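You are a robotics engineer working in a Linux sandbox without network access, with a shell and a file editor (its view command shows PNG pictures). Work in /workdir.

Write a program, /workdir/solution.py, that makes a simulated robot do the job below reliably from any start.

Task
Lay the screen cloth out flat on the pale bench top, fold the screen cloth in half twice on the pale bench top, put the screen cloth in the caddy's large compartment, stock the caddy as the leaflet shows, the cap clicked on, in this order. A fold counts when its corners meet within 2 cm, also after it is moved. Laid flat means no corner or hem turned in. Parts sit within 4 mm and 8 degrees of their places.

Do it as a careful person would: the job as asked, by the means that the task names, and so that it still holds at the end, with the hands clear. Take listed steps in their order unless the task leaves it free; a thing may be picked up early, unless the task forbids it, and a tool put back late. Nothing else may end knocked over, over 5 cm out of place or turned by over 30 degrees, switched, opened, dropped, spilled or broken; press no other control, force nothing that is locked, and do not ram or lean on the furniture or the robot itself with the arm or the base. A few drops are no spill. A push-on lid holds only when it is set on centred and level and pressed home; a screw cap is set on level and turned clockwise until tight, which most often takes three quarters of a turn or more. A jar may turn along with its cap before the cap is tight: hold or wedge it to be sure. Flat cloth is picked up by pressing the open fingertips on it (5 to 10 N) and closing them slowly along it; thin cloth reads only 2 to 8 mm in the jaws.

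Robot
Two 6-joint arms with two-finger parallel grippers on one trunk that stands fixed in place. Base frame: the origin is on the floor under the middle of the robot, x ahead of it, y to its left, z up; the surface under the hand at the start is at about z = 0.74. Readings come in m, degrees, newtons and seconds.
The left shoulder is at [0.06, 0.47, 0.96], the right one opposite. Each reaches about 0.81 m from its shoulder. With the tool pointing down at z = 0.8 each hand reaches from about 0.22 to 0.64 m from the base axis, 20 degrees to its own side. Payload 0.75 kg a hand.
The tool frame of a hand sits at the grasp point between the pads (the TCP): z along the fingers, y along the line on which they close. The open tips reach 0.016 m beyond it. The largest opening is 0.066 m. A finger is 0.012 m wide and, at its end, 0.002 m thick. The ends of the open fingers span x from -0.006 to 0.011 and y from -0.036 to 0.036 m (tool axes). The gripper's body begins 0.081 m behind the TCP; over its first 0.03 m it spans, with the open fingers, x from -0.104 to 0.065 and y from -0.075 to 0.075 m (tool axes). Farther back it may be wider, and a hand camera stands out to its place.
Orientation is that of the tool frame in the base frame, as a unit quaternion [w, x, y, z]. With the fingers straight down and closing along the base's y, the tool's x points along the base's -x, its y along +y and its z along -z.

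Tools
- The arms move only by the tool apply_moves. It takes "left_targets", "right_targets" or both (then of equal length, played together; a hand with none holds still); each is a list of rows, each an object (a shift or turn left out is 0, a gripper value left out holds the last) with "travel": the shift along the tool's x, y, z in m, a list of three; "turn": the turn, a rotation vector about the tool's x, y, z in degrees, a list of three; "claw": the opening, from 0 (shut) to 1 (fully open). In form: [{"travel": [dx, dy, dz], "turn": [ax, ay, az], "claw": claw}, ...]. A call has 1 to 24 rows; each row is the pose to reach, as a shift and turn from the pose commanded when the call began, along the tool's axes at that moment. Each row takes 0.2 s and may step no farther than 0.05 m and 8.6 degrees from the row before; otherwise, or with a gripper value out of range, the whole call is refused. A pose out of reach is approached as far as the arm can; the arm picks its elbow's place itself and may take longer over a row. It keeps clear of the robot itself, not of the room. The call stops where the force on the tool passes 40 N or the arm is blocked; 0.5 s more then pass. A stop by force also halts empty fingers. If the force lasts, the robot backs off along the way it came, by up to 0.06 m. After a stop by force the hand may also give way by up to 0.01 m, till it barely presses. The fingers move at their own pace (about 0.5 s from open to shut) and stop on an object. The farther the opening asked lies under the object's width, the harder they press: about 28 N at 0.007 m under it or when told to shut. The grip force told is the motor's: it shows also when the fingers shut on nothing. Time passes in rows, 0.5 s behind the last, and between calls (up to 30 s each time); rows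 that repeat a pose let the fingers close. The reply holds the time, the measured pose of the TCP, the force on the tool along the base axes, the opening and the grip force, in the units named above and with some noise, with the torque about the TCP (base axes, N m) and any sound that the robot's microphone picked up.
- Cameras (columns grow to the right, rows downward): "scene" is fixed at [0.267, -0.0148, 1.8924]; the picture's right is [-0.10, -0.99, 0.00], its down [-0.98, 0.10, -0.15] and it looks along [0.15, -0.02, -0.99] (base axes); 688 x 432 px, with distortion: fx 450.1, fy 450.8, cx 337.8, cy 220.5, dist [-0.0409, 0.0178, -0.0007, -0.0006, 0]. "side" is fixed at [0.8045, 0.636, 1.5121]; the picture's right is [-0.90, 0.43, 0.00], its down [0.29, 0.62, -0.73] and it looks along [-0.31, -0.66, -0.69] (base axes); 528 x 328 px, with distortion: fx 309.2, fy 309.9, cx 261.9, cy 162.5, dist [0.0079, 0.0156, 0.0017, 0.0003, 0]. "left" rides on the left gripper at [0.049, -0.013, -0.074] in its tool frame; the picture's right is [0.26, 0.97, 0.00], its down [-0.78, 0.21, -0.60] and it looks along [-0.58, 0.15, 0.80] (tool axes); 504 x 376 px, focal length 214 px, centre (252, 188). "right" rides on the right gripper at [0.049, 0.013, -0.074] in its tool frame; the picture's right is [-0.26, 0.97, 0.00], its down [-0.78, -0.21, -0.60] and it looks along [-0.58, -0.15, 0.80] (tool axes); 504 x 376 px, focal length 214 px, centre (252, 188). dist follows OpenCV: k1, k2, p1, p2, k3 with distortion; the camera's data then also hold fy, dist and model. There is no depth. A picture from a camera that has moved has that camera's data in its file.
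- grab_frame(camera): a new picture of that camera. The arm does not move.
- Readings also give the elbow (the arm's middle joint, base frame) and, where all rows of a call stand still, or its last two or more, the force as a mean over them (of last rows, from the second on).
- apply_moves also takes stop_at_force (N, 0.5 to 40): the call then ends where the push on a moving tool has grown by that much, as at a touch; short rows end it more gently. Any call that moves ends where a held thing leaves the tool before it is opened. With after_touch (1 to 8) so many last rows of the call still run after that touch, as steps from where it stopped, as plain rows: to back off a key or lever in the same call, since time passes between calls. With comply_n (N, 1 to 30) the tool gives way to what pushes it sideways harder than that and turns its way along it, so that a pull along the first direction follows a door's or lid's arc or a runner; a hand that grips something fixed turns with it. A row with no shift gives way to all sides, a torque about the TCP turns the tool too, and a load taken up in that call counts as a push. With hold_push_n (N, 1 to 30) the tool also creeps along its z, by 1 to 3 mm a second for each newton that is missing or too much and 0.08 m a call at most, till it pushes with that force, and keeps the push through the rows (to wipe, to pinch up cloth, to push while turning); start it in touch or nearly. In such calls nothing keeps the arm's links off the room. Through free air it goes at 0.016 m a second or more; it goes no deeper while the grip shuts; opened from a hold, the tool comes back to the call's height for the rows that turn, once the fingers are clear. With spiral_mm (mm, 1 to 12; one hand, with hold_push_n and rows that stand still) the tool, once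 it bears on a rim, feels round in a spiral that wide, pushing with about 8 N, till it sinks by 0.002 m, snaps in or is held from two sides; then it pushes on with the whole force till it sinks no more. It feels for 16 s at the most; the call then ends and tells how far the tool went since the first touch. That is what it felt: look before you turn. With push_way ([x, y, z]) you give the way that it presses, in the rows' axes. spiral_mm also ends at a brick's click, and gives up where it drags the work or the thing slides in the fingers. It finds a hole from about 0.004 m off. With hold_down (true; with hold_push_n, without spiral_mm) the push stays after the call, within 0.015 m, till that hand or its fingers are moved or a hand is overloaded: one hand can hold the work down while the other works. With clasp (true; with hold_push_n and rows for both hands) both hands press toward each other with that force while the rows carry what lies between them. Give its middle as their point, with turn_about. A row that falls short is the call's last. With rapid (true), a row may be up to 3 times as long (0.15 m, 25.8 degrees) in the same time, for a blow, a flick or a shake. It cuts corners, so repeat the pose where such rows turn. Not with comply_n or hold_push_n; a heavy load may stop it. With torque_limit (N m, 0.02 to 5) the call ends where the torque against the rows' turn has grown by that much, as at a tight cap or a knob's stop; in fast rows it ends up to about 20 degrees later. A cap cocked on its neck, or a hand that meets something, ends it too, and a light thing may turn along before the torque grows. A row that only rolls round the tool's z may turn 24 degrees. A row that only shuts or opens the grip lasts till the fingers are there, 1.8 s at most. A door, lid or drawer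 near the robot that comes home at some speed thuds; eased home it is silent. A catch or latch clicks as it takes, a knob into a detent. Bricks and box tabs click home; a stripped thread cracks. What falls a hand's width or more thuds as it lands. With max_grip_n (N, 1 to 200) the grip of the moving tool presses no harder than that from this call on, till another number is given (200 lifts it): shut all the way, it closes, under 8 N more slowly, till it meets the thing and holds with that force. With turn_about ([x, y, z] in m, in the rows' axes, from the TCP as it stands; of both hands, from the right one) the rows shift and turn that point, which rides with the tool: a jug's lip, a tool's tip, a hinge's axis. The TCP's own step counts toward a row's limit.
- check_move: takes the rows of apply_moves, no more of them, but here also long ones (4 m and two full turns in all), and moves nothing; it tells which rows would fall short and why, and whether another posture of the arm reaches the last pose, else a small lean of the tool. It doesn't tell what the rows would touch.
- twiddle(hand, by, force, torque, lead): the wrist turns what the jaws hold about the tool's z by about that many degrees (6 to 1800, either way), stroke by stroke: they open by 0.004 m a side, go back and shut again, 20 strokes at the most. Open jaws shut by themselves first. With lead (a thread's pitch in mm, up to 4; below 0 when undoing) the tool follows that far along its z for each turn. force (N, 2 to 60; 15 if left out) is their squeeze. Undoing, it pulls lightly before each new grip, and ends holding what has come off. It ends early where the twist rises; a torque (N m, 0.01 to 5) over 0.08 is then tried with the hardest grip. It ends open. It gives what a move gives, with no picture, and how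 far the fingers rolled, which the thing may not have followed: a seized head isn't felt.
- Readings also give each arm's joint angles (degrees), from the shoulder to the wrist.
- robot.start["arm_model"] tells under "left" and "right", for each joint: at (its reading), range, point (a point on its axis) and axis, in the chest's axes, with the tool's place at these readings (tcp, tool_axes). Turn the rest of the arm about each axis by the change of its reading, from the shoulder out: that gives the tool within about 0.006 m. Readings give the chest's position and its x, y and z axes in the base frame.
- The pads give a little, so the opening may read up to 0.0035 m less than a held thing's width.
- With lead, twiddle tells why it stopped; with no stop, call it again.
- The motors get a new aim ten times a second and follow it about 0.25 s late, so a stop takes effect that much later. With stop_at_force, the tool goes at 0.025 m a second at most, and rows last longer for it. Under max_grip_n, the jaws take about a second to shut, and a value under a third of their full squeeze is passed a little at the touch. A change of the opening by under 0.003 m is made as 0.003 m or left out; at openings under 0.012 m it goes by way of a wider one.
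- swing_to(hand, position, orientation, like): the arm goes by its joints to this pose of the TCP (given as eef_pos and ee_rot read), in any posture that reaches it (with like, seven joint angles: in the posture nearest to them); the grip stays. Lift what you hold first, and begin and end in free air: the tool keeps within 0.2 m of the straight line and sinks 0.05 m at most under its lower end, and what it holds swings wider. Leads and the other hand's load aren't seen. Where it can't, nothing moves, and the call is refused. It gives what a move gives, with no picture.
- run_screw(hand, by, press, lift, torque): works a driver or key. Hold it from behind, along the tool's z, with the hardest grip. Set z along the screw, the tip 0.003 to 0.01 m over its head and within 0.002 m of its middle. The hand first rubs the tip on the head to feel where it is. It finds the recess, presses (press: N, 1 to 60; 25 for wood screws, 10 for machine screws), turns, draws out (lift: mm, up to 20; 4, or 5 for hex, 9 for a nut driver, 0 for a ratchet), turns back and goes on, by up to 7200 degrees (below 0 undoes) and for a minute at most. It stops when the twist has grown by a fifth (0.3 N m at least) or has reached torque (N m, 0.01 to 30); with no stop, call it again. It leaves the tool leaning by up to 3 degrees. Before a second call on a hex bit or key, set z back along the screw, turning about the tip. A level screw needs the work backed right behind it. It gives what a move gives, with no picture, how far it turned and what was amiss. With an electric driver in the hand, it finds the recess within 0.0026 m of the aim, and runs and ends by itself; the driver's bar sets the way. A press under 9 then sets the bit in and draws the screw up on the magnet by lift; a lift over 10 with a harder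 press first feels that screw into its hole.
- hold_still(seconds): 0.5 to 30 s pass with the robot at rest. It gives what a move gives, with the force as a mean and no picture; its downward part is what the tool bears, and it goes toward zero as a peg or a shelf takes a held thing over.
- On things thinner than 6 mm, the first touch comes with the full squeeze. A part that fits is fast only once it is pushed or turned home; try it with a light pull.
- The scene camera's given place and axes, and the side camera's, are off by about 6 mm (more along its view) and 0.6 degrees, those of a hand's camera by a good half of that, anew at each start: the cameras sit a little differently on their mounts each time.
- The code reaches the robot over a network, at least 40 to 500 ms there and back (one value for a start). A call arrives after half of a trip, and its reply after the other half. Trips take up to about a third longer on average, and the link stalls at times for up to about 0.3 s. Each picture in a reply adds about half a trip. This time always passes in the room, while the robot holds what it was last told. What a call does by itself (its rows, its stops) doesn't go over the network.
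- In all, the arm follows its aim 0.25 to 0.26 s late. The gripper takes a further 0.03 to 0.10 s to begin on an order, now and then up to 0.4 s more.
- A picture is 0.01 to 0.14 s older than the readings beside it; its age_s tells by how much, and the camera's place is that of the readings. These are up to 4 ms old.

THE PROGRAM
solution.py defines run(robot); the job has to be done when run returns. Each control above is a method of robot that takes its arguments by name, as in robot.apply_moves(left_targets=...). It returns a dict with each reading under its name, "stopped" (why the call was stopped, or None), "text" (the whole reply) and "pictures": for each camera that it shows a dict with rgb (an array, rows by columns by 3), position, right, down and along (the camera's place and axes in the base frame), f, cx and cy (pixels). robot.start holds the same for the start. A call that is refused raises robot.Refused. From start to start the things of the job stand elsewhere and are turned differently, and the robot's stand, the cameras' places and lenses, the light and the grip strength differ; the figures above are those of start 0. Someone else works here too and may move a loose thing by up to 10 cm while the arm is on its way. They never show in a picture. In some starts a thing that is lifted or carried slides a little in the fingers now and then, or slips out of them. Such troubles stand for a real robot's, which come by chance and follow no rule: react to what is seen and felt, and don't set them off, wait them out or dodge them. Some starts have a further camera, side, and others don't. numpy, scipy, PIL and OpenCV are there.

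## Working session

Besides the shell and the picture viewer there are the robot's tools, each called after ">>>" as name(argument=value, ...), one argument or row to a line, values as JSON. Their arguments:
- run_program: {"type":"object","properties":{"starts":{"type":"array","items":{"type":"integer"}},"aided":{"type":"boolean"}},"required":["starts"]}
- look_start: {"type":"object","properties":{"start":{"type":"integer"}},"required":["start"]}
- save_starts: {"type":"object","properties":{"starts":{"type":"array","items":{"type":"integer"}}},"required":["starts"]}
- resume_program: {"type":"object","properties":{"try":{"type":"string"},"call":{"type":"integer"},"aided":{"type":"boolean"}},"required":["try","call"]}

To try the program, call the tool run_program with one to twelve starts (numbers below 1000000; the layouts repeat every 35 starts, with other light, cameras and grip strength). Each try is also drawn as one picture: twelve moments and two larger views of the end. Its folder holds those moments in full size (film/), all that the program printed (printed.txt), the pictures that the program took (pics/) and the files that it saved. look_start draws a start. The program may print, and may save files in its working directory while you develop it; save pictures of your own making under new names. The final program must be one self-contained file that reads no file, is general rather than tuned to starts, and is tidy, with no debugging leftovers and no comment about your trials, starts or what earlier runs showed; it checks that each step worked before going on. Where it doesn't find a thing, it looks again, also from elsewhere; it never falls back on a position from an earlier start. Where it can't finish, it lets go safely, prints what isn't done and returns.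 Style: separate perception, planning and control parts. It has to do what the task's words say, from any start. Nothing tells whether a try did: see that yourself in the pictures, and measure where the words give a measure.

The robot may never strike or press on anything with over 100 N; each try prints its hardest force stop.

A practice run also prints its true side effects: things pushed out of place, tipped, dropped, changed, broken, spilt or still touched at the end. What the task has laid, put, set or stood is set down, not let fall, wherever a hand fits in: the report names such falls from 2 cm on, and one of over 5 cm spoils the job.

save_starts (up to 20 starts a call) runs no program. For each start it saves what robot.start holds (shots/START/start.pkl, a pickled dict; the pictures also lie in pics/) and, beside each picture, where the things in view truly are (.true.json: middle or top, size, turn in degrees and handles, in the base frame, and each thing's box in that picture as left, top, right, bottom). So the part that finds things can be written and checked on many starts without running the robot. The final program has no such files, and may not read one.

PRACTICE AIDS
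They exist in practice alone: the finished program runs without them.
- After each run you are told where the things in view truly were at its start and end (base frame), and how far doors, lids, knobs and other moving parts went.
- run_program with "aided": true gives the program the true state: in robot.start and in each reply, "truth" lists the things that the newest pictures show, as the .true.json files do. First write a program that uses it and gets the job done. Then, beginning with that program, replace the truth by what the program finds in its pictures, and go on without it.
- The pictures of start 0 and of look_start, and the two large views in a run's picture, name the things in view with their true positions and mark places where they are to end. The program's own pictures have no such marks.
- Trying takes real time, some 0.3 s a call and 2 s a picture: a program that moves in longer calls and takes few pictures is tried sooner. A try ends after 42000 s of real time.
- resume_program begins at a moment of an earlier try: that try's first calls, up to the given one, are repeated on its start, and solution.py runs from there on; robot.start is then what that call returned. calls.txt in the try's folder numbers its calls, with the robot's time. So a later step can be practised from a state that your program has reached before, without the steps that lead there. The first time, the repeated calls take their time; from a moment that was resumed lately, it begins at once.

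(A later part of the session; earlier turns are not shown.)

```bash
cd /workdir/dev; cat a42.py; python3 a42.py 103 | cut -c1-170
```

```text
from a23 import *
for run in sys.argv[1:]:
  for d in sorted(glob.glob('/workdir/runs/%s_start*'%run)):
    L=open(d+'/log.txt').read().split('\n'); last=None
    for i,l in enumerate(L):
        if m:=re.search(r'\] f(\d+) area',l): last=int(m[1])
        if m:=re.search(r'DID k \[(.*)\]',l):
            p=np.array(eval(m[1]))/1000; out=''
            for f in (last,last+1):
                g=glob.glob(d+'/c*_f%d.pkl'%f)
                if not g: continue
                D=pickle.load(open(g[0],'rb')); o=Outline(D['outline']); C=np.array(D['truth']['screen cloth']['own_corners'])
                F=o.full_corners(); c=F[length(F-p).argmin()]; k=length(C[:,:2]-c).argmin(); u=unit(c-o.middle)
                out+=' | c%d miss %4.1f in %3.0f side %3.0f z %2.0f'%(k,-1000*o.depth(c)[0],1000*(c-C[k,:2])@u,1000*(c-C[k,:2])@[-u[1],u[0]],1000*C[k,2]-740)
            print(d.split('/')[-1],'f%-3d'%last,out)
103_start100 f26   | c3 miss 11.4 in  19 side  -6 z  1 | c3 miss 14.2 in  18 side  -4 z  1
103_start100 f27   | c1 miss 10.8 in  11 side   7 z  1 | c1 miss 19.9 in  24 side  11 z  1
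103_start100 f33   | c1 miss 13.3 in  23 side  -6 z 17 | c1 miss  4.2 in   8 side  -0 z  6
103_start100 f34   | c3 miss 10.0 in   6 side  -4 z 11 | c3 miss 11.2 in   3 side  -2 z  4
103_start100 f35   | c3 miss 11.2 in   3 side  -2 z  4 | c3 miss 15.3 in   7 side  -1 z  3
103_start100 f42   | c1 miss 11.5 in   7 side   4 z  4 | c1 miss 14.4 in  11 side   9 z  1
103_start100 f43   | c0 miss  8.3 in  -0 side  -3 z  5 | c0 miss  9.7 in  -1 side   1 z  4
103_start100 f44   | c3 miss  6.4 in   7 side  -5 z  1 | c3 miss  7.4 in   7 side  -2 z  1
103_start100 f50   | c1 miss  9.9 in  18 side   1 z 11 | c1 miss  9.9 in  14 side  -1 z  4
103_start100 f59   | c2 miss  8.0 in   1 side   7 z  1 | c2 miss 10.0 in   3 side   8 z  1
103_start100 f60   | c1 miss 12.5 in  18 side   3 z  8 | c1 miss 19.1 in  23 side  -0 z  5
103_start100 f61   | c3 miss  6.7 in   1 side  -6 z  9 | c3 miss  9.3 in   1 side  -5 z  5
103_start100 f62   | c3 miss  9.3 in   1 side  -5 z  5 | c3 miss 11.8 in   4 side  -4 z  4
103_start101 f7    | c3 miss  8.6 in   7 side   4 z 12 | c3 miss  5.8 in   2 side  -2 z  1
103_start101 f8    | c1 miss  7.6 in   4 side  -1 z  1 | c1 miss  3.1 in  -3 side  -3 z  1
103_start101 f15   | c3 miss  6.6 in   3 side   1 z  2 | c3 miss 18.5 in  15 side   1 z  1
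103_start101 f25   | c3 miss  7.1 in   4 side   4 z  3 | c3 miss 10.5 in   8 side   1 z  1
103_start101 f26   | c1 miss 12.8 in  19 side  -4 z  1 | c1 miss 12.7 in  20 side  -5 z  1
103_start101 f34   | c0 miss  6.4 in   3 side   2 z  1 | c0 miss  0.3 in  -5 side  -3 z  1
103_start101 f35   | c1 miss 11.1 in  13 side  -1 z 13 | c1 miss  7.1 in   6 side  -1 z  5
103_start101 f36   | c1 miss  7.1 in   6 side  -1 z  5 | c1 miss  9.7 in   9 side  -0 z  5
103_start101 f37   | c3 miss 19.1 in  20 side  24 z 17 | c3 miss 18.4 in  14 side   9 z 12
103_start104 f26   | c2 miss  7.1 in   1 side   3 z  2 | c2 miss  9.3 in   2 side  -1 z  1
103_start104 f27   | c1 miss  7.1 in   7 side   2 z  1 | c1 miss 14.8 in  15 side   0 z  1
103_start104 f34   | c1 miss 11.1 in  10 side  -0 z 12 | c1 miss  7.1 in   2 side  -1 z  5
103_start104 f35   | c1 miss  7.1 in   2 side  -1 z  5 | c1 miss  6.5 in   1 side  -2 z  4
103_start70 f11   | c2 miss  6.5 in   1 side   5 z  1 | c2 miss  3.9 in  -2 side   5 z  1
103_start70 f66   | c3 miss  7.3 in   1 side  -3 z  4 | c3 miss 16.4 in  10 side   3 z  2
103_start71 f41   | c1 miss 11.9 in  23 side  10 z  1 | c1 miss 20.2 in  33 side  12 z  1
103_start71 f49   | c1 miss  9.7 in  14 side  13 z  1 | c1 miss 11.9 in  23 side  11 z  1
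103_start71 f56   | c1 miss 10.9 in   6 side   6 z 12 | c1 miss  7.5 in  -2 side   7 z  6
103_start71 f57   | c1 miss  7.5 in  -2 side   7 z  6 | c1 miss  9.4 in  -0 side   9 z  5
103_start72 f6    | c3 miss  6.6 in   3 side   3 z  1 | c3 miss  7.8 in   4 side   7 z  2
103_start72 f23   | c0 miss  7.4 in   3 side   1 z  1 | c0 miss  6.4 in   2 side   3 z  2
103_start72 f46   | c3 miss 19.5 in  33 side   0 z 14 | c3 miss 15.3 in  24 side   0 z 18
103_start72 f47   | c3 miss 15.3 in  24 side   0 z 18 | c3 miss 19.0 in  30 side  -3 z 19
103_start72 f56   | c3 miss 13.9 in  19 side  -7 z  1 | c3 miss 22.7 in  28 side  -9 z  1
103_start75 f40   | c3 miss 11.9 in   5 side  10 z 21 | c3 miss  2.7 in  -7 side  13 z  9
103_start75 f41   | c2 miss  7.3 in  -0 side -10 z  1 | c2 miss  6.5 in  -2 side  -9 z  1
103_start80 f22   | c3 miss 22.2 in  25 side   8 z 11 | c3 miss  4.0 in  22 side -32 z  1
103_start80 f23   | c1 miss  7.2 in   3 side  -0 z  1 | c1 miss 11.8 in   9 side   0 z  1
103_start80 f30   | c3 miss 22.8 in  23 side   8 z  8 | c3 miss  6.6 in  17 side  46 z  9
103_start80 f31   | c1 miss 10.0 in   8 side  -6 z  1 | c1 miss  8.7 in   7 side  -1 z  3
103_start80 f38   | c3 miss 30.3 in  38 side   9 z 12 | c3 miss  3.2 in  18 side -33 z 13
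103_start80 f39   | c1 miss  8.5 in  13 side   0 z 10 | c1 miss 16.3 in  17 side   1 z  6
103_start80 f46   | c3 miss 25.1 in  40 side  10 z 11 | c3 miss  6.7 in  34 side -30 z 15
103_start80 f47   | c1 miss 12.4 in  14 side   2 z 11 | c1 miss 20.0 in  20 side   1 z  2
103_start80 f48   | c2 miss  6.7 in  -1 side  -9 z  1 | c2 miss  7.6 in  -1 side -12 z  1
103_start80 f65   | c3 miss 15.3 in  29 side -12 z  1 | c3 miss  5.9 in  24 side  35 z  1
103_start80 f66   | c1 miss 12.4 in  10 side  -4 z  8 | c1 miss 15.6 in  14 side  -3 z  7
103_start80 f74   | c3 miss  7.9 in  14 side  -3 z 13 | c3 miss  3.6 in   9 side  -6 z 11
103_start80 f75   | c1 miss 16.5 in  12 side  -4 z  7 | c1 miss 16.6 in  13 side  -3 z  6
103_start84 f14   | c2 miss 11.1 in   9 side   2 z 17 | c2 miss  9.1 in   4 side   1 z 14
103_start84 f15   | c2 miss  9.1 in   4 side   1 z 14 | c2 miss  7.4 in   3 side   2 z 12
103_start84 f16   | c3 miss 18.1 in  20 side  -4 z 25 | c3 miss  4.2 in   3 side   0 z  3
103_start84 f21   | c1 miss  6.5 in   2 side   1 z  1 | c1 miss 11.2 in  13 side   5 z  1
103_start84 f27   | c2 miss  8.1 in   6 side   3 z 17 | c2 miss  6.9 in   2 side   2 z  9
103_start84 f45   | c1 miss  6.5 in   6 side  -2 z  1 | c1 miss  9.6 in   7 side  -3 z  1
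103_start84 f52   | c3 miss  7.7 in   1 side  -2 z  1 | c3 miss 17.9 in  10 side   3 z  1
103_start84 f53   | c1 miss 11.8 in  11 side   1 z 16 | c1 miss  2.0 in   1 side   1 z  2
103_start84 f62   | c3 miss 11.0 in   5 side  -8 z 13 | c3 miss  7.2 in   0 side  -8 z  5
103_start84 f63   | c3 miss  7.2 in   0 side  -8 z  5 | c3 miss  7.6 in  -2 side -11 z  4
103_start88 f23   | c1 miss 19.3 in  33 side   1 z  1 | c1 miss 17.5 in  33 side   7 z  1
103_start88 f24   | c3 miss  9.9 in   3 side   4 z  5 | c3 miss 13.2 in   8 side   1 z  1
103_start88 f39   | c1 miss 15.5 in  25 side   2 z  1 | c1 miss 23.0 in  35 side   5 z  1
103_start88 f40   | c3 miss 16.3 in  10 side  -3 z  1 | c3 miss 16.1 in   9 side  -3 z  1
103_start88 f47   | c1 miss 14.4 in  20 side   1 z 10 | c1 miss  4.9 in   1 side   6 z 10
103_start88 f48   | c3 miss  8.1 in  10 side  -2 z 13 | c3 miss  6.0 in   5 side  -6 z  5
103_start88 f56   | c1 miss 13.3 in  25 side   1 z  1 | c1 miss 19.6 in  30 side   1 z  1
103_start88 f64   | c1 miss 10.5 in  14 side   9 z 17 | c1 miss  9.4 in   5 side   9 z 13
103_start88 f65   | c0 miss  7.0 in   6 side   7 z  1 | c0 miss  5.7 in   5 side  -3 z  1
103_start93 f16   | c2 miss  7.6 in   5 side  10 z 22 | c2 miss  1.7 in  -1 side   6 z 15
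103_start93 f17   | c3 miss 17.3 in  33 side   9 z  1 | c3 miss 19.7 in  40 side   2 z  1
103_start93 f23   | c2 miss  7.6 in  -1 side   6 z  1 | c2 miss  6.9 in  -1 side   8 z  1
103_start93 f24   | c3 miss 19.1 in  25 side  -5 z 13 | c3 miss 10.7 in   7 side  -4 z 15
103_start93 f25   | c3 miss 10.7 in   7 side  -4 z 15 | c3 miss  5.4 in  -1 side  -4 z 11
103_start98 f8    | c3 miss 13.9 in  17 side  -2 z  1 | c3 miss 15.7 in  21 side -11 z  1
103_start98 f14   | c3 miss 14.4 in  18 side  -2 z 14 | c3 miss  7.8 in   2 side  -3 z  5
103_start98 f15   | c3 miss  7.8 in   2 side  -3 z  5 | c3 miss 12.9 in   7 side  -2 z  2
103_start98 f20   | c3 miss 15.9 in   8 side   1 z 13 | c3 miss  3.0 in  -3 side  -1 z  1
```

```bash
cd /workdir/dev; for r in 085 086 087 088 089 090 091 092 093 094 095 096 097 098 099 100 101 102; do python3 f2.py $r | head -2 | cut -c1-150; done; cat t24.py x3.py
```

```text
43 271 [384.5, -45.7] -27 [30, -7] [[338.0, -73.7], [448.0, -107.3]] -107: P72 h49 h49/76 
      u [134 147 151 146] v [68 57 66 70] z [2 1 7 7] max 17 top 0.762 share 1.03 [152.8, 153.2]
43 271 [384.5, -45.7] -27 [30, -7] [[338.0, -73.7], [448.0, -107.3]] -107: P42 h42 h42/42 
      u [144 172 151 142] v [49 8 58 66] z [1 1 5 3] max 65 top 0.763 share 1.10 [171.0, 174.7]
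43 256 [384.6, -45.6] -27 [30, -7] [[338.0, -73.7], [448.0, -107.3]] -107: P38 h38 
43 256 [384.6, -45.6] -27 [30, -7] [[338.0, -73.7], [448.0, -107.3]] -107: P46 h46 
43 256 [384.6, -45.6] -27 [30, -7] [[338.0, -73.7], [448.0, -107.3]] -107: P19 h19 
43 256 [384.6, -45.6] -27 [30, -7] [[338.0, -73.7], [448.0, -107.3]] -107: P27 h27 
43 256 [384.6, -45.6] -27 [30, -7] [[338.0, -73.7], [448.0, -107.3]] -107: P27 h23 
      u [139 153 152 147] v [57 44 59 63] z [2 1 7 6] max 21 top 0.767 share 1.03 [154.3, 156.8]
43 256 [384.6, -45.6] -27 [30, -7] [[338.0, -73.7], [448.0, -107.3]] -107: P30 h19 
      u [141 152 156 146] v [58 46 56 60] z [2 1 7 6] max 16 top 0.767 share 1.02 [152.4, 156.5]
43 256 [384.6, -45.6] -27 [30, -7] [[338.0, -73.7], [448.0, -107.3]] -107: P23 h23 
      u [140 155 156 145] v [62 47 54 59] z [2 1 6 6] max 21 top 0.769 share 1.00 [148.7, 154.3]
43 256 [384.6, -45.6] -27 [30, -7] [[338.0, -73.7], [448.0, -107.3]] -107: P27 h23 
      u [141 151 154 144] v [51 42 57 62] z [1 1 5 4] max 21 top 0.768 share 1.04 [156.2, 159.5]
43 256 [384.6, -45.6] -27 [30, -7] [[338.0, -73.7], [448.0, -107.3]] -107: P23 h23 
      u [145 156 159 146] v [54 43 53 59] z [1 1 5 5] max 19 top 0.766 share 1.03 [153.3, 157.8]
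43 256 [384.6, -45.6] -27 [30, -7] [[338.0, -73.7], [448.0, -107.3]] -107: P49 h46 
      u [116 128 165 149] v [82 72 59 68] z [3 1 8 2] max 54 top 0.766 share 1.11 [158.5, 167.0]
43 256 [384.6, -45.6] -27 [30, -7] [[339.4, -74.1], [446.6, -106.9]] -107: P38 h34 
      u [145 153 154 146] v [56 49 60 65] z [2 1 6 6] max 18 top 0.756 share 1.06 [155.0, 157.4]
43 256 [379.2, -42.9] -27 [30, -7] [[336.6, -73.3], [449.4, -107.7]] -107: P23 h23 
      u [138 143 161 140] v [62 59 48 63] z [2 2 7 6] max 28 top 0.769 share 1.04 [151.6, 162.3]
43 256 [389.9, -48.3] -27 [30, -7] [[340.4, -74.4], [445.6, -106.6]] -107: P19 h19 
      u [141 79 140 145] v [63 -130 -73 59] z [2 8 1 2] max 202 top 0.78 share 1.30 [176.7, 220.2]
43 257 [384.5, -45.7] -27 [30, -7] [[338.0, -73.7], [448.0, -107.3]] -107: P30 h19 h19/42 
      u [146 151 152 148] v [54 48 58 61] z [1 1 6 7] max 14 top 0.766 share 1.03 [154.9, 156.6]
43 257 [384.5, -45.7] -27 [30, -7] [[338.0, -73.7], [448.0, -107.3]] -107: P27 h27 h27/38 
      u [139 147 150 143] v [52 44 59 62] z [2 1 8 7] max 19 top 0.769 share 1.02 [151.4, 159.7]
43 257 [384.5, -45.7] -27 [30, -7] [[338.0, -73.7], [448.0, -107.3]] -107: P27 h27 h27/42 
      u [146 151 152 147] v [54 48 59 61] z [1 1 6 7] max 15 top 0.766 share 1.04 [154.8, 158.1]
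FILM+=['scoop','stroke']
def run(robot):
    rig=begin(robot,'084_start43/st2_255.pkl'); USE_TRUTH[0]=True
    global FOLDED_RISE,FOUR_LAYERS
    FOLDED_RISE=0.003; FOUR_LAYERS=0.001
    try:
        bench=Bench(rig.look('scene',2)); bench.fold_faces=rig.extra['faces']; setup(bench); tr('start')
        fold_again(rig,bench); look_at_cloth(rig,bench); layers(bench,ORD[0]); draw_by_spine(rig,bench,UP_TO_CADDY); look_at_cloth(rig,bench); layers(bench,ORD[0]); log(lies_folded(bench.cloth,2)); lay_corner(rig,bench,direction(45),0.003,1)
    except Exception: log(traceback.format_exc())
    put_down_anyhow(rig,bench); look_at_cloth(rig,bench); layers(bench,ORD[0]); log(lies_folded(bench.cloth,2))
    log('real',time.time()-T0)
def mid_hook(bench): layers(bench,ORD[0])
ORD=[None]; REF=[None]
def setup(bench):
    closed,inw=bench.cloth.side_facing(bench.fold_faces); REF[0]=(closed,inw); rt=direction(heading(inw)-90)
    C=tc(); r=np.argsort(C[:,:2]@rt); R=sorted(r[2:],key=lambda i:C[i,2]); L=sorted(r[:2],key=lambda i:C[i,2]); ORD[0]=[R[1],R[0],L[0],L[1]]
def tr(tag):
    C=tc()[ORD[0]]*1000; rig=RIG[0]; m,n=REF[0]; I=lambda a:np.round(a).astype(int)
    log('TR',tag,'u',I((C[:,:2]-1000*m)@direction(heading(n)-90)),'v',I((C[:,:2]-1000*m)@n),'z',I(C[:,2]-740),'max %.0f xy %.0f'%(length(C[:,None]-C[None]).max(),length((C[:,None]-C[None])[...,:2]).max()),'top',TRUTH['screen cloth']['top_z'],'w',[a.width for a in rig.arms.values()])
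def see(rig,tag,cams=('side',)):
    for c in cams:
        try: shot(rig.look(c),tag+'_'+c)
        except rig.robot.Refused: shot(rig.look('scene'),tag+'_scene')
    tr(tag)
def drag_to(rig,bench,place,way,stations):
    real=bench.compartment; bench.compartment=lambda:replace(real(),middle=np.array(place),yaw=way+90)
    draw_by_spine(rig,bench,stations); bench.compartment=real; bench.fold_faces=direction(way); look_at_cloth(rig,bench); layers(bench,ORD[0])
```

```bash
cd /workdir; awk -F'[][ ]' '$2>=55 && $2<=100' runs/103_start101/log.txt | cut -c1-330; cat src/62_part_jobs.py
```

```text
[55 t113] inspect shift [0.9, 0.3, 1.2] tilt 0.5 score 0.60 foot [523.8, 83.0, 780.8] w 0.0345 TRUE([526.0, 86.0] foot 782.0 tilt 0)
[57 t119] inspect shift [0.6, -0.3, 0.0] tilt 0.4 score 0.62 foot [519.7, 412.8, 780.9] w 0.0345 TRUE([521.0, 417.0] foot 781.0 tilt 0)
[59 t122] inspect shift [-0.2, 0.3, 0.3] tilt 0.4 score 0.62 foot [520.2, 413.5, 754.0] w 0.0345 TRUE([522.0, 417.0] foot 755.0 tilt 0)
[64 t129] down [1.7, 0.4, 3.9] [-1.7 -0.1  6. ] TRUE([527.0, 418.0] foot 740.0 tilt 0)
[68 t133] hand sees screen cleaner [527.6, 414.1, 740.0] tilt 0 col 0.84 crisp 0.60 TRUE([527.0, 418.0] foot 740.0 tilt 0)
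[68 t133] set [524.0, 414.0, 740.0] TRUE([527.0, 418.0] foot 740.0 tilt 0)
[73 t144] hand sees pump cap [285.5, 27.3, 740.0] tilt 0 col 0.75 crisp 0.80 TRUE([287.0, 30.0] foot 740.0 tilt 0)
[73 t144] take pump cap left 0 300 345 seen ([285.5, 27.3, 740.0], 0, 0.75) TRUE([287.0, 30.0] foot 740.0 tilt 0)
[75 t148] NOTE apply_moves stopped in row 2 (left hand): the force on the tool passed its limit at 63 N (the readings are from after the stop); the commanded pose is now the measured one STOPPED stopped in row 2 (left hand): the force on the tool passed its limit at 63 N (the readings are from after the stop); the commanded pose
[75 t149] MISHAP the hand does not get to the pump cap
[84 t163] hand sees pump cap [274.4, -7.3, 740.0] tilt 0 col 0.76 crisp 0.80 TRUE([276.0, -4.0] foot 740.0 tilt 0)
[84 t163] take pump cap left 12 300 300 seen ([274.4, -7.3, 740.0], 0, 0.76) TRUE([276.0, -4.0] foot 740.0 tilt 0)
[89 t172] gripped 0.0262 TRUE([277.0, -4.0] foot 740.0 tilt 0)
[91 t174] inspect shift [2.3, 0.1, 0.6] tilt 0.1 score 0.75 foot [273.8, -5.0, 781.5] w 0.0262 TRUE([276.0, -3.0] foot 783.0 tilt 0)
[94 t181] inspect shift [0.4, -0.1, 0.7] tilt 0.1 score 0.72 foot [382.2, 415.3, 781.2] w 0.0262 TRUE([383.0, 417.0] foot 780.0 tilt 1)
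[96 t183] inspect shift [0.4, 0.4, -0.1] tilt 0.1 score 0.71 foot [381.6, 415.6, 754.8] w 0.0262 TRUE([383.0, 417.0] foot 754.0 tilt 1)


# ======================================================================================
# The job: clearing room and stocking the caddy
# ======================================================================================

STOCKING_ORDER = (BOTTLE, CAP, BRUSH, TUBE, BULB)
SEARCH_POSES = [("left", 5, 0.33), ("left", 5, 0.5), ("left", 35, 0.5), ("left", 45, 0.34),
                ("right", 55, 0.4), ("right", 35, 0.5), ("right", 5, 0.42), ("right", -15, 0.3)]


def survey(rig, bench):
    """Look at the whole bench with the arms out of the way."""
    rig.stow(*SIDES)
    bench.update(rig.look("scene", 2))


def hand_views(rig, z=0.97):
    """Pictures of the bench from the hands' cameras, one at a time."""
    for side, azimuth, reach in SEARCH_POSES:
        rig.fetch(side, polar_pose(side, azimuth, reach, z), FULL_OPENING)
        yield rig.look(side)


def find_bench(rig, scene):
    """The bench with the caddy and the tray on it; what the scene camera does not show, the hands' cameras look for."""
    bench, views = Bench(scene), hand_views(rig, 1.05)
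    while not (bench.caddy and bench.tray):
        view = next(views, None)
        if view is None:
            raise Trouble("the caddy and the tray cannot both be found")
        bench.update_boxes(view, only_missing=True)
        survey(rig, bench)
    return bench


def search(rig, bench, part):
    """If it is not known where a part is, look for it from above and then with the hands' cameras."""
    if part not in bench.loose:
        survey(rig, bench)
    return part in bench.loose or any(bench.update_from_hand(view, part) for view in hand_views(rig))


def locate(rig, bench, part):
    if not search(rig, bench, part):
        raise Trouble(f"the {part.name} cannot be found")
    return bench.loose[part]


def handle(rig, bench, part, plan, finish):
    """Take a part and finish with it as told. After a mishap, stand it somewhere if it is still held."""
    handler = Handler(rig, bench, part, plan)
    try:
        handler.take()
        finish(handler)
        return True
    except Mishap as mishap:
        log('MISHAP', mishap)  #D
        bench.failed[part].append(plan)
        rescue(handler)
        return False


def rescue(handler):
    """Stand a held part on a free spot close by; failing that, lower it where it is."""
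    errors, part = handler.arm.errors, handler.part
    try:
        if handler.held and handler.view:
            here = handler.held.carried(handler.grip, handler.arm.goal).foot
            handler.go_to(handler.arm.goal.shifted(UP * max(OVER_CADDY_Z - here[2], 0.035 * (part is CAP))))
            for spot in free_spots(handler.bench, part, [], lambda spots: length(spots - here[:2])):
                for _, yaw in grasps(errors, spot, handler.plan.lean, narrow_opening(part), handler.bench.solids()):
                    handler.plan = replace(handler.plan, put_yaw=yaw)
                    if can_turn(errors, handler.arm.goal, handler.pose_for(at_height(spot.foot, CARRY_Z))):
                        return handler.set_down(spot.foot)
    except Mishap as mishap:
        log('MISHAP in rescue', mishap)  #D
    try:
        if handler.held:
            handler.lower(handler.arm.pose.tip[2] - BENCH_Z)
    except Mishap:
        pass
    handler.let_go()


def shift_part(rig, bench, part, keep_out, cost):
    """Bring a part to the cheapest free spot that a hand can reach; False if there is no way."""
    plan = plan_shift(rig.errors, bench, locate(rig, bench, part), keep_out, cost)
    if plan:
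        handle(rig, bench, part, plan, Handler.stand_up if plan.goal.standing else Handler.lay_down)
    return plan is not None


def make_way(rig, bench, part, keep_out):
    """Move the nearest neighbour of a part that no hand can get at."""
    here = bench.loose[part].middle[:2]
    apart = {other: length(sighting.middle[:2] - here) for other, sighting in bench.loose.items() if other is not part}
    return any(shift_part(rig, bench, other, keep_out + [Solid(here, 0, radius=0.17)], lambda spots: length(spots - here))
               for other in sorted(apart, key=lambda other: (other is BRUSH, apart[other])) if apart[other] < 0.16)


def clear_room(rig, bench):
    """Stand the parts aside that are in the way of the work on the cloth. One that the cloth covers has to wait."""
    left_out, patience = [], {part: len(plans) + 2 for part, plans in bench.failed.items()}
    for _ in range(12):
        survey(rig, bench)
        in_way = [part for part in bench.in_the_way() if part not in left_out and len(bench.failed[part]) < patience[part]]
        if not in_way:
            break
        part = max(in_way, key=lambda part: bench.loose[part].middle[1])
        here, keep_out = bench.loose[part].middle[:2], [bench.work_area(0.09)]
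        no_nearer = [Solid(here - [0, 1], 0, half=(1, 1.05))]
        if not (shift_part(rig, bench, part, keep_out, lambda spots: length(spots - here) - spots[:, 1])
                or shift_part(rig, bench, part, no_nearer, lambda spots: length(spots - SHOULDER["left"][:2]))):
            left_out.append(part)


def stock_part(rig, bench, part):
    """Put one part in its place, by way of the middle of the bench if the right hand cannot reach it."""
    relay = lambda spots: length(spots - [bench.corner[0] + 0.14, -0.06])
    for _ in range(12):
        survey(rig, bench)
        sighting, rig.heard = locate(rig, bench, part), ""
        plan = sighting.standing and plan_transfer(rig.errors["right"], bench, sighting, [bench.seat(part)], bench.failed[part])
        if plan and plan.cost < 8:
            if handle(rig, bench, part, plan, Handler.put_on_bottle if part is CAP else Handler.seat):
                seen = bench.in_seat(rig.look("right"), part)
                if seen:
                    if part is CAP:
                        click_cap(rig, seen)
                    return bench.seated.append(part)
        elif not shift_part(rig, bench, part, [], relay) and not make_way(rig, bench, part, []):
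            raise Trouble(f"no hand can get at the {part.name}")
    raise Trouble(f"the {part.name} could not be put in its place")


def click_cap(rig, cap):
    if "snap" not in rig.heard and not any(press_cap(rig, cap.at(CAP.height)) for _ in range(3)):
        raise Trouble("the cap does not click on")


def still_seated(rig, bench, part):
    """Look at a part in the caddy from above, from up to three sides."""
    place = bench.seat(part).foot[:2]
    for turn in (0, -35, 35):
        yaw = heading(place - SHOULDER["right"][:2]) + turn
        pose = reaching(rig.arms["right"].errors, at_height(place - 0.01 * direction(yaw), SAFE_Z), yaw)
        if pose:
            rig.fetch("right", pose, FULL_OPENING)
            if bench.in_seat(rig.look("right"), part):
                return True
    return False


def stock_caddy(rig, bench):
    """Put all the parts in their places, then see that they are all still there."""
    for _ in range(3):
        for part in STOCKING_ORDER:
            if part not in bench.seated:
                stock_part(rig, bench, part)
                log('STOCKED', part.name)  #D
        for part in STOCKING_ORDER[::-1]:
            under_cap = part is BOTTLE and CAP in bench.seated
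            if not under_cap and not still_seated(rig, bench, part):
                bench.seated.remove(part)
        if len(bench.seated) == len(STOCKING_ORDER):
            return
    raise Trouble("the parts do not stay in their places")
```

```bash
cd /workdir; cat src/52_part_skills.py; sed -n 70,78p runs/103_start101/calls.txt | cut -c1-600
```

```text
# ======================================================================================
# Control: taking, carrying and seating parts
# ======================================================================================

PART_GRIP = 16                    # N: enough to carry and seat a part, and gentle on the cap and the bulb
NUDGES = [(-0.7, 0), (-3, 0), (-1, 2), (-1, -2), (1.8, 0),      # mm away from the shoulder and across, to find a hole
          (1, 3), (1, -3), (-4, 3), (-4, -3)]


class Handler:
    """One hand's work on one part, from the first look to letting go."""

    def __init__(self, rig, bench, part, plan):
        self.rig, self.bench, self.part, self.plan = rig, bench, part, plan
        self.side, self.arm = plan.side, rig.arms[plan.side]
        self.grip = self.held = self.view = None          # the part is at self.held with the hand at self.grip

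    def pose_for(self, foot):
        return pose_to_put(self.grip, self.held, Sighting(self.part, foot, UP), self.plan.put_yaw)

    @property
    def foot(self):
        return self.held.carried(self.grip, self.arm.pose).foot

    def check_hold(self):
        if self.arm.width < self.part.grip_width * 0.6 or "left the" in (self.rig.reply["stopped"] or ""):
            self.held = None
            raise Mishap(f"the {self.part.name} is not in the fingers")

    def go(self, path):
        stopped = self.rig.play({self.side: path})["stopped"]
        self.check_hold()
        if stopped or length(self.arm.pose.tip - self.arm.goal.tip) > 0.025:
            self.rig.resume(self.side)
            raise Mishap(f"the hand fell short: {stopped}")

    def go_to(self, pose, speed=0.08):
        self.go(straight(self.arm.goal, pose, speed))

    def take(self):
        """Look once more from close by, then grip the part."""
        rig, plan, expected = self.rig, self.plan, self.bench.loose[self.part]
        rig.fetch(self.side, drawn_back(grasp_pose(expected, plan.take_yaw, plan.lean)), FULL_OPENING)
        seen = self.bench.update_from_hand(rig.look(self.side), self.part)
        log('take', self.part.name, plan.side, plan.lean, plan.take_yaw, plan.put_yaw, 'seen', seen and (mm(seen.foot), round(seen.tilt), round(float(seen.score), 2)), true_part(rig, self.part))  #D
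        if seen is None:
            del self.bench.loose[self.part]
            raise Mishap(f"the {self.part.name} is not where it was")
        if length(seen.middle - expected.middle) > 0.012 or seen.axis @ expected.axis < 0.96:
            raise Mishap(f"the {self.part.name} has moved")
        pose = grasp_pose(seen, plan.take_yaw, plan.lean)
        if rig.move(self.side, drawn_back(pose), pose, speed=0.12, opening=wide_opening(self.part))["stopped"]:
            raise Mishap(f"the hand met something on its way to the {self.part.name}")
        rig.settle(self.side)
        if length(self.arm.pose.tip - pose.tip) > 0.004:
            raise Mishap(f"the hand does not get to the {self.part.name}")
        across = self.arm.pose.axes[:, 1]
        self.grip, self.held = self.arm.pose, replace(seen, foot=seen.foot + across * ((self.arm.pose.place - seen.middle) @ across))
        rig.grip({self.side: 0.0}, rows=1, max_grip_n=PART_GRIP)
        log('gripped', self.arm.width, true_part(rig, self.part))  #D
        self.check_hold()
        del self.bench.loose[self.part]

    def lift(self):
        """Raise the part to carrying height, upright."""
        if self.held.standing:
            self.go_to(self.arm.goal.shifted(UP * (CARRY_Z - self.held.foot[2])))
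        else:
            self.go(self.checked(raising_path(self.arm.errors, self.grip, self.held, self.bench.solids())))
        self.inspect()
        if self.foot[2] < CARRY_Z - 0.006:
            self.go_to(self.arm.goal.shifted(UP * (CARRY_Z - self.foot[2])))
            self.inspect()

    def checked(self, path):
        if path is None:
            raise Mishap(f"there is no way to carry the {self.part.name}")
        return path

    def inspect(self):
        """See how the part sits in the fingers now, and give the picture without it."""
        self.view, hand = self.rig.look(self.side), self.arm.pose
        guess = self.held.carried(self.grip, hand)
        keep(self.view, 'held', self)  #D
        seen = fit_held(self.view, guess, hand)
        log('inspect', 'shift', mm(hand.local(seen.foot) - hand.local(guess.foot)), 'tilt %.1f' % seen.tilt, 'score %.2f' % seen.score, 'foot', mm(seen.foot), 'w', self.arm.width, true_part(self.rig, self.part))  #D
        shot(self.view, 'held', seen.pieces())  #D
        if seen.score < 0.4:
            raise Mishap(f"the {self.part.name} sits badly in the fingers")
        self.grip, self.held = hand, seen
        return hide(self.view, seen, margin=4)

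    def carry(self, pose):
        hand = self.arm.goal
        self.go(self.checked(carry_path(self.arm.errors, hand, self.held.carried(self.grip, hand), pose, self.bench.solids())))

    def lower(self, deepest):
        """Go down by small steps till the hand lags behind because the part bears on something."""
        for _ in range(int(deepest / 0.003)):
            if self.arm.pose.tip[2] - self.arm.goal.tip[2] > 0.0015:
                break
            self.go_to(self.arm.goal.shifted(-UP * 0.003), speed=0.02)

    def let_go(self):
        self.rig.grip({self.side: narrow_opening(self.part)}, rows=3)
        self.held = None
        self.rig.withdraw(self.side)

    def set_down(self, foot):
        """Stand the part on the bench, and see that it stays up."""
        self.carry(self.pose_for(at_height(foot, CARRY_Z)))
        self.inspect()
        self.go_to(self.pose_for(foot + UP * 0.016))
        self.inspect()
        self.rig.ease_down(self.side, self.pose_for(foot + UP * 0.004))
        self.go_to(self.pose_for(foot - UP * 0.002), speed=0.02)
        self.lower(0.012)
        log('down', mm(self.arm.pose.tip - self.arm.goal.tip), self.arm.force, true_part(self.rig, self.part))  #D
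        self.bench.loose[self.part] = resting(self.part, foot, foot[2])
        self.let_go()
        self.bench.update_from_hand(self.rig.look(self.side), self.part)
        log('set', mm(foot), true_part(self.rig, self.part))  #D

    def stand_up(self):
        self.lift()
        self.set_down(self.plan.goal.foot)

    def lay_down(self):
        """Take a lying part to where it can be stood up."""
        pose = grasp_pose(self.plan.goal, self.plan.put_yaw, self.plan.lean)
        self.go_to(self.arm.goal.shifted(UP * 0.045))
        self.carry(pose.shifted(UP * 0.045))
        self.go_to(pose, speed=0.05)
        self.bench.loose[self.part] = self.plan.goal
        self.let_go()

    def find_socket(self):
        """Bring the part beside its socket and see where the middle of its rim is."""
        bench = self.bench
        above = self.pose_for(at_height(bench.seat(self.part).foot, OVER_CADDY_Z))
        self.carry(peeping_pose(self.arm.errors, bench, self.grip, self.held, self.view, above, bench.solids()))
        view = bench.without_seated(self.inspect())
        caddy, shine = fit_sockets(view, bench.caddy, self.part, [part for part in SOCKETS if part not in bench.seated])
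        log('socket', mm(caddy.middle - bench.caddy.middle), 'shine %.2f' % shine, 'share %.2f' % rim_in_view(view, caddy, self.part).mean(), mm(caddy.place(SOCKETS[self.part][0])))  #D
        shot(view, 'socket', [(rim_points(caddy, self.part), None)])  #D
        if shine < 0.1:
            raise Mishap(f"the socket of the {self.part.name} cannot be seen")
        bench.note_caddy(caddy)
        return rim_points(caddy, self.part).mean(0)

    def find_collar(self):
        """Bring the cap over the bottle and see where the middle of the bottle's collar is."""
        bottle = self.bench.seat(BOTTLE)
        beside = bottle.at(BOTTLE.height + 0.016) + 0.06 * unit(at_height(self.foot - bottle.foot, 0))
        if self.foot[2] < bottle.at(COLLAR)[2]:
            self.carry(self.pose_for(at_height(beside, OVER_CADDY_Z + 0.04)))
            self.go_to(self.pose_for(beside))
        self.go_to(self.pose_for(bottle.at(BOTTLE.height + 0.016)))
        seen = fit_seated(self.inspect(), bottle, CADDY.top)
        log('bottle', mm(seen.at(COLLAR)), '%.2f tilt %.1f' % (seen.score, seen.tilt), true_part(self.rig, BOTTLE))  #D
        shot(self.view, 'bottle', seen.pieces())  #D
        if seen.score < 0.4:
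            raise Mishap(f"the {BOTTLE.name} cannot be seen in its socket")
        self.go_to(self.pose_for(seen.at(BOTTLE.height + 0.008)))
        return seen.at(COLLAR)

    def gets_down(self, rim, depth):
        """Lower the part's foot so far below a rim; False if the hand lags behind."""
        self.go_to(self.pose_for(rim - UP * depth), speed=0.03)
        log('sunk', depth, mm(self.foot - rim), self.arm.force, true_part(self.rig, self.part))  #D
        return self.foot[2] < rim[2] - depth + min(depth / 2, 0.006)

    def sink(self, find_hole, depths):
        """Lower the part's foot into a hole by stages, trying round about if it bears on the rim."""
        for nudge in NUDGES:
            hole = find_hole()
            aim = hole + rot_z(heading(hole - SHOULDER[self.side])) @ at_height(nudge, 0) / 1000
            aim += at_height(0.0015 * self.arm.goal.axes[:, 2], 0)       # seen aslant, the foot seems too far ahead
            self.go_to(self.pose_for(aim + UP * 0.015))
            self.inspect()
            self.rig.ease_down(self.side, self.pose_for(aim + UP * 0.003))
            log('above', mm(self.foot - hole), true_part(self.rig, self.part))  #D
            if all(self.gets_down(aim, depth) for depth in depths):
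                return
            self.go_to(self.pose_for(aim + UP * 0.022))
        raise Mishap(f"the {self.part.name} does not go in")

    def seat(self):
        """Stand the part in its socket."""
        self.lift()
        self.sink(self.find_socket, (0.009, 0.015, SOCKETS[self.part][1] - LINING + 0.001))
        self.let_go()

    def put_on_bottle(self):
        """Set the cap on the bottle's collar."""
        self.lift()
        self.sink(self.find_collar, [0.009])
        self.go_to(self.arm.goal.shifted(-UP * 0.003), speed=0.03)
        self.let_go()


def press_cap(rig, top):
    """Press on the top of the cap with the right hand's shut fingers; True if it clicks."""
    arm, radial = rig.arms["right"], heading(top - SHOULDER["right"])
    pose = reaching(arm.errors, top + at_height(0.005 * direction(radial), 0.0), radial, tilt=6)
    push = -UP - at_height(0.35 * direction(radial), 0)             # the soft arm gives outwards
    rig.fetch("right", pose.shifted(UP * 0.04), 0.0)
    rig.move("right", pose.shifted(UP * 0.016))
    rig.ease_down("right", pose.shifted(UP * 0.004))
    rig.move("right", pose, speed=0.02)
    idle = arm.force[2]
    for depth in np.arange(0.01, 0.085, 0.008):
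        stopped = rig.move("right", pose.shifted(push * depth), speed=0.03)["stopped"]
        log('press', round(depth, 3), mm(arm.pose.tip - pose.tip), arm.force, true_part(rig, CAP))  #D
        if stopped or "snap" in rig.heard or abs(arm.force[2] - idle) > 30 or length(arm.pose.tip - pose.tip) > 0.009:
            break
    rig.move("right", pose, pose.shifted(UP * 0.02), speed=0.05)
    rig.withdraw("right")
    return "snap" in rig.heard
70 138.6 s grab_frame
71 138.8 s grab_frame
72 144.2 s apply_moves
73 144.4 s grab_frame
74 147.9 s apply_moves
75 148.9 s apply_moves
76 150.1 s apply_moves
77 152.2 s apply_moves
78 153.1 s swing_to
```

```bash
cd /workdir; grep -H "MISHAP" runs/0[5-9]*_start*/log.txt runs/10*_start*/log.txt | grep -v -E "cloth" | cut -c6-150; ls runs/103_start101 | grep -v -E "^[cspk][0-9]"; cat runs/103_start101/printed.txt | head -20; grep -n "settle" src/*.py; cat src/30_plan_base.py | head -60
```

```text
051_start21/log.txt:[48 t105] MISHAP the air bulb is not where it was
051_start21/log.txt:[54 t118] MISHAP the air bulb is not where it was
051_start21/log.txt:[60 t132] MISHAP the air bulb is not where it was
051_start21/log.txt:[66 t145] MISHAP the air bulb is not where it was
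051_start21/log.txt:[72 t158] MISHAP the air bulb is not where it was
051_start21/log.txt:[78 t172] MISHAP the air bulb is not where it was
051_start21/log.txt:[84 t185] MISHAP the air bulb is not where it was
051_start21/log.txt:[90 t199] MISHAP the air bulb is not where it was
051_start21/log.txt:[96 t212] MISHAP the air bulb is not where it was
051_start21/log.txt:[102 t226] MISHAP the air bulb is not where it was
051_start21/log.txt:[108 t240] MISHAP the air bulb is not where it was
051_start21/log.txt:[114 t254] MISHAP the air bulb is not where it was
051_start27/log.txt:[102 t194] MISHAP the hand does not get to the screen cleaner
054_start1/log.txt:[108 t204] MISHAP the hand does not get to the swab tube
054_start24/log.txt:[380 t858] MISHAP the pump cap is not in the fingers
054_start4/log.txt:[421 t917] MISHAP the pump cap is not in the fingers
055_start0/log.txt:[467 t1057] MISHAP the dusting brush has moved
055_start20/log.txt:[318 t610] MISHAP the hand does not get to the pump cap
055_start20/log.txt:[390 t723] MISHAP the hand does not get to the dusting brush
055_start9/log.txt:[407 t856] MISHAP the pump cap is not in the fingers
055_start9/log.txt:[414 t870] MISHAP the pump cap has moved
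055_start9/log.txt:[479 t966] MISHAP the dusting brush has moved
066_start21/log.txt:[48 t103] MISHAP the air bulb is not where it was
066_start21/log.txt:[54 t116] MISHAP the air bulb is not where it was
066_start21/log.txt:[65 t137] MISHAP the pump cap is not in the fingers
066_start25/log.txt:[516 t1008] MISHAP the hand does not get to the swab tube
066_start32/log.txt:[53 t111] MISHAP the pump cap is not in the fingers
066_start6/log.txt:[124 t301] MISHAP the pump cap is not where it was
067_start40/log.txt:[104 t201] MISHAP the screen cleaner is not in the fingers
067_start48/log.txt:[88 t192] MISHAP the pump cap is not where it was
067_start54/log.txt:[72 t156] MISHAP the pump cap has moved
067_start54/log.txt:[78 t170] MISHAP the pump cap has moved
067_start54/log.txt:[475 t1120] MISHAP fold it in half again the fingers have not caught the ridge
067_start57/log.txt:[48 t105] MISHAP the screen cleaner is not where it was
067_start57/log.txt:[54 t118] MISHAP the screen cleaner is not where it was
084_start46/log.txt:[686 t1645] MISHAP the pump cap is not in the fingers
084_start50/log.txt:[96 t189] MISHAP the fingers do not bear on the bench as they should
084_start50/log.txt:[107 t214] MISHAP the fingers do not bear on the bench as they should
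084_start50/log.txt:[216 t461] MISHAP the fingers do not bear on the bench as they should
084_start56/log.txt:[62 t126] MISHAP the air bulb is not where it was
084_start56/log.txt:[374 t787] MISHAP the fingers do not bear on the bench as they should
103_start101/log.txt:[75 t149] MISHAP the hand does not get to the pump cap
103_start101/log.txt:[378 t823] MISHAP the fingers do not bear on the bench as they should
103_start101/log.txt:[975 t2070] MISHAP the hand does not get to the swab tube
103_start104/log.txt:[131 t282] MISHAP the screen cleaner is not in the fingers
103_start93/log.txt:[260 t564] MISHAP the fingers do not bear on the bench as they should
calls.txt
film
film.png
log.txt
pics
printed.txt
ready.pkl
solution.py
st1_697.pkl
st2_720.pkl
st3_744.pkl
st4_780.pkl
st5_791.pkl
src/50_control.py:239:    def settle(self, side, tolerance=0.001, tries=3):
src/52_part_skills.py:56:        rig.settle(self.side)


# ======================================================================================
# Planning: reach, room and ways through free air
# ======================================================================================

JOINT_LIMITS = np.array([[-165, 165], [-98, 67.5], [20, 170], [-120, 120], [12, 120], [-168, 168]])
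SAFE_Z = BENCH_Z + 0.16           # empty fingertips at this height pass over all that stands near


def reach_left(errors, pose):
    """How many degrees the tightest joint has to spare at a pose; negative out of reach."""
    joints = errors.motor_angles(pose)
    return float(min((joints - JOINT_LIMITS[:, 0]).min(), (JOINT_LIMITS[:, 1] - joints).min()))


def ball_box(low, high, radius):
    """Balls (x, y, z, radius) that fill a box."""
    ticks = [np.linspace(a + radius, b - radius, int(np.ceil((b - a) / radius / 1.3))) for a, b in zip(low, high)]
    return np.array([[*centre, radius * 1.1] for centre in itertools.product(*ticks)])


HAND_BALLS = np.vstack([ball_box([-0.042, -0.075, -0.125], [0.042, 0.075, -0.081], 0.02),
                        ball_box([-0.04, -0.04, -0.2], [0.04, 0.04, -0.125], 0.035),
                        ball_box([-0.116, -0.026, -0.145], [-0.04, 0.026, -0.085], 0.025),
                        ball_box([0.03, -0.03, -0.11], [0.068, 0.03, -0.066], 0.018), [[0, 0, -HAND, 0.042]]])


def hand_balls(pose, opening):
    """The hand as balls (x, y, z, radius) in the base frame. The fingers taper towards their tips."""
    rise = np.array([0.002, 0.008, 0.015, 0.024, 0.035, 0.048, 0.063, 0.08])
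    radius = 0.002 + 0.19 * rise
    fingers = [np.c_[TIP[0] + edge * 0.004 + 0 * rise, sign * (opening / 2 + radius), TIP[2] - rise, radius]
               for sign in (-1, 1) for edge in (-1, 1)]
    balls = np.vstack([*fingers, HAND_BALLS])
    return np.c_[pose.point(balls[:, :3]), balls[:, 3]]


def arm_balls(side, pose, opening=FULL_OPENING):
    joints, wrist = inverse(side, pose), pose.place - HAND * pose.axes[:, 2]
    elbow = SHOULDER[side] + rot_z(MIRROR[side] * joints[0]) @ rot_y(joints[1]) @ UPPER_ARM
    return np.vstack([hand_balls(pose, opening), np.c_[np.linspace(wrist, elbow, 7), np.full(7, 0.042)]])


def arms_apart(poses):
    left, right = (arm_balls(side, poses[side]) for side in SIDES)
    return float((cdist(left[:, :3], right[:, :3]) - left[:, 3:] - right[:, 3]).min())


def clearance(balls, solids):
    """The least distance between the balls and the solids, as far as it is under 0.03."""
    low, high = (balls[:, :3] - balls[:, 3:]).min(0), (balls[:, :3] + balls[:, 3:]).max(0)
    middle, extent = (low + high)[:2] / 2, length(high[:2] - low[:2]) / 2
    near = [solid for solid in solids if solid.top > low[2] - 0.03
            and np.hypot(*(solid.middle[:2] - middle)) < extent + np.hypot(*solid.half) + solid.radius + 0.03]
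    return min([float((solid.distance(balls[:, :3]) - balls[:, 3]).min()) for solid in near], default=0.03)


def polar_pose(side, azimuth, reach, z, lean=0.0, twist=0.0):
    """A pose at an azimuth (towards the robot's middle) and a reach from the shoulder."""
```

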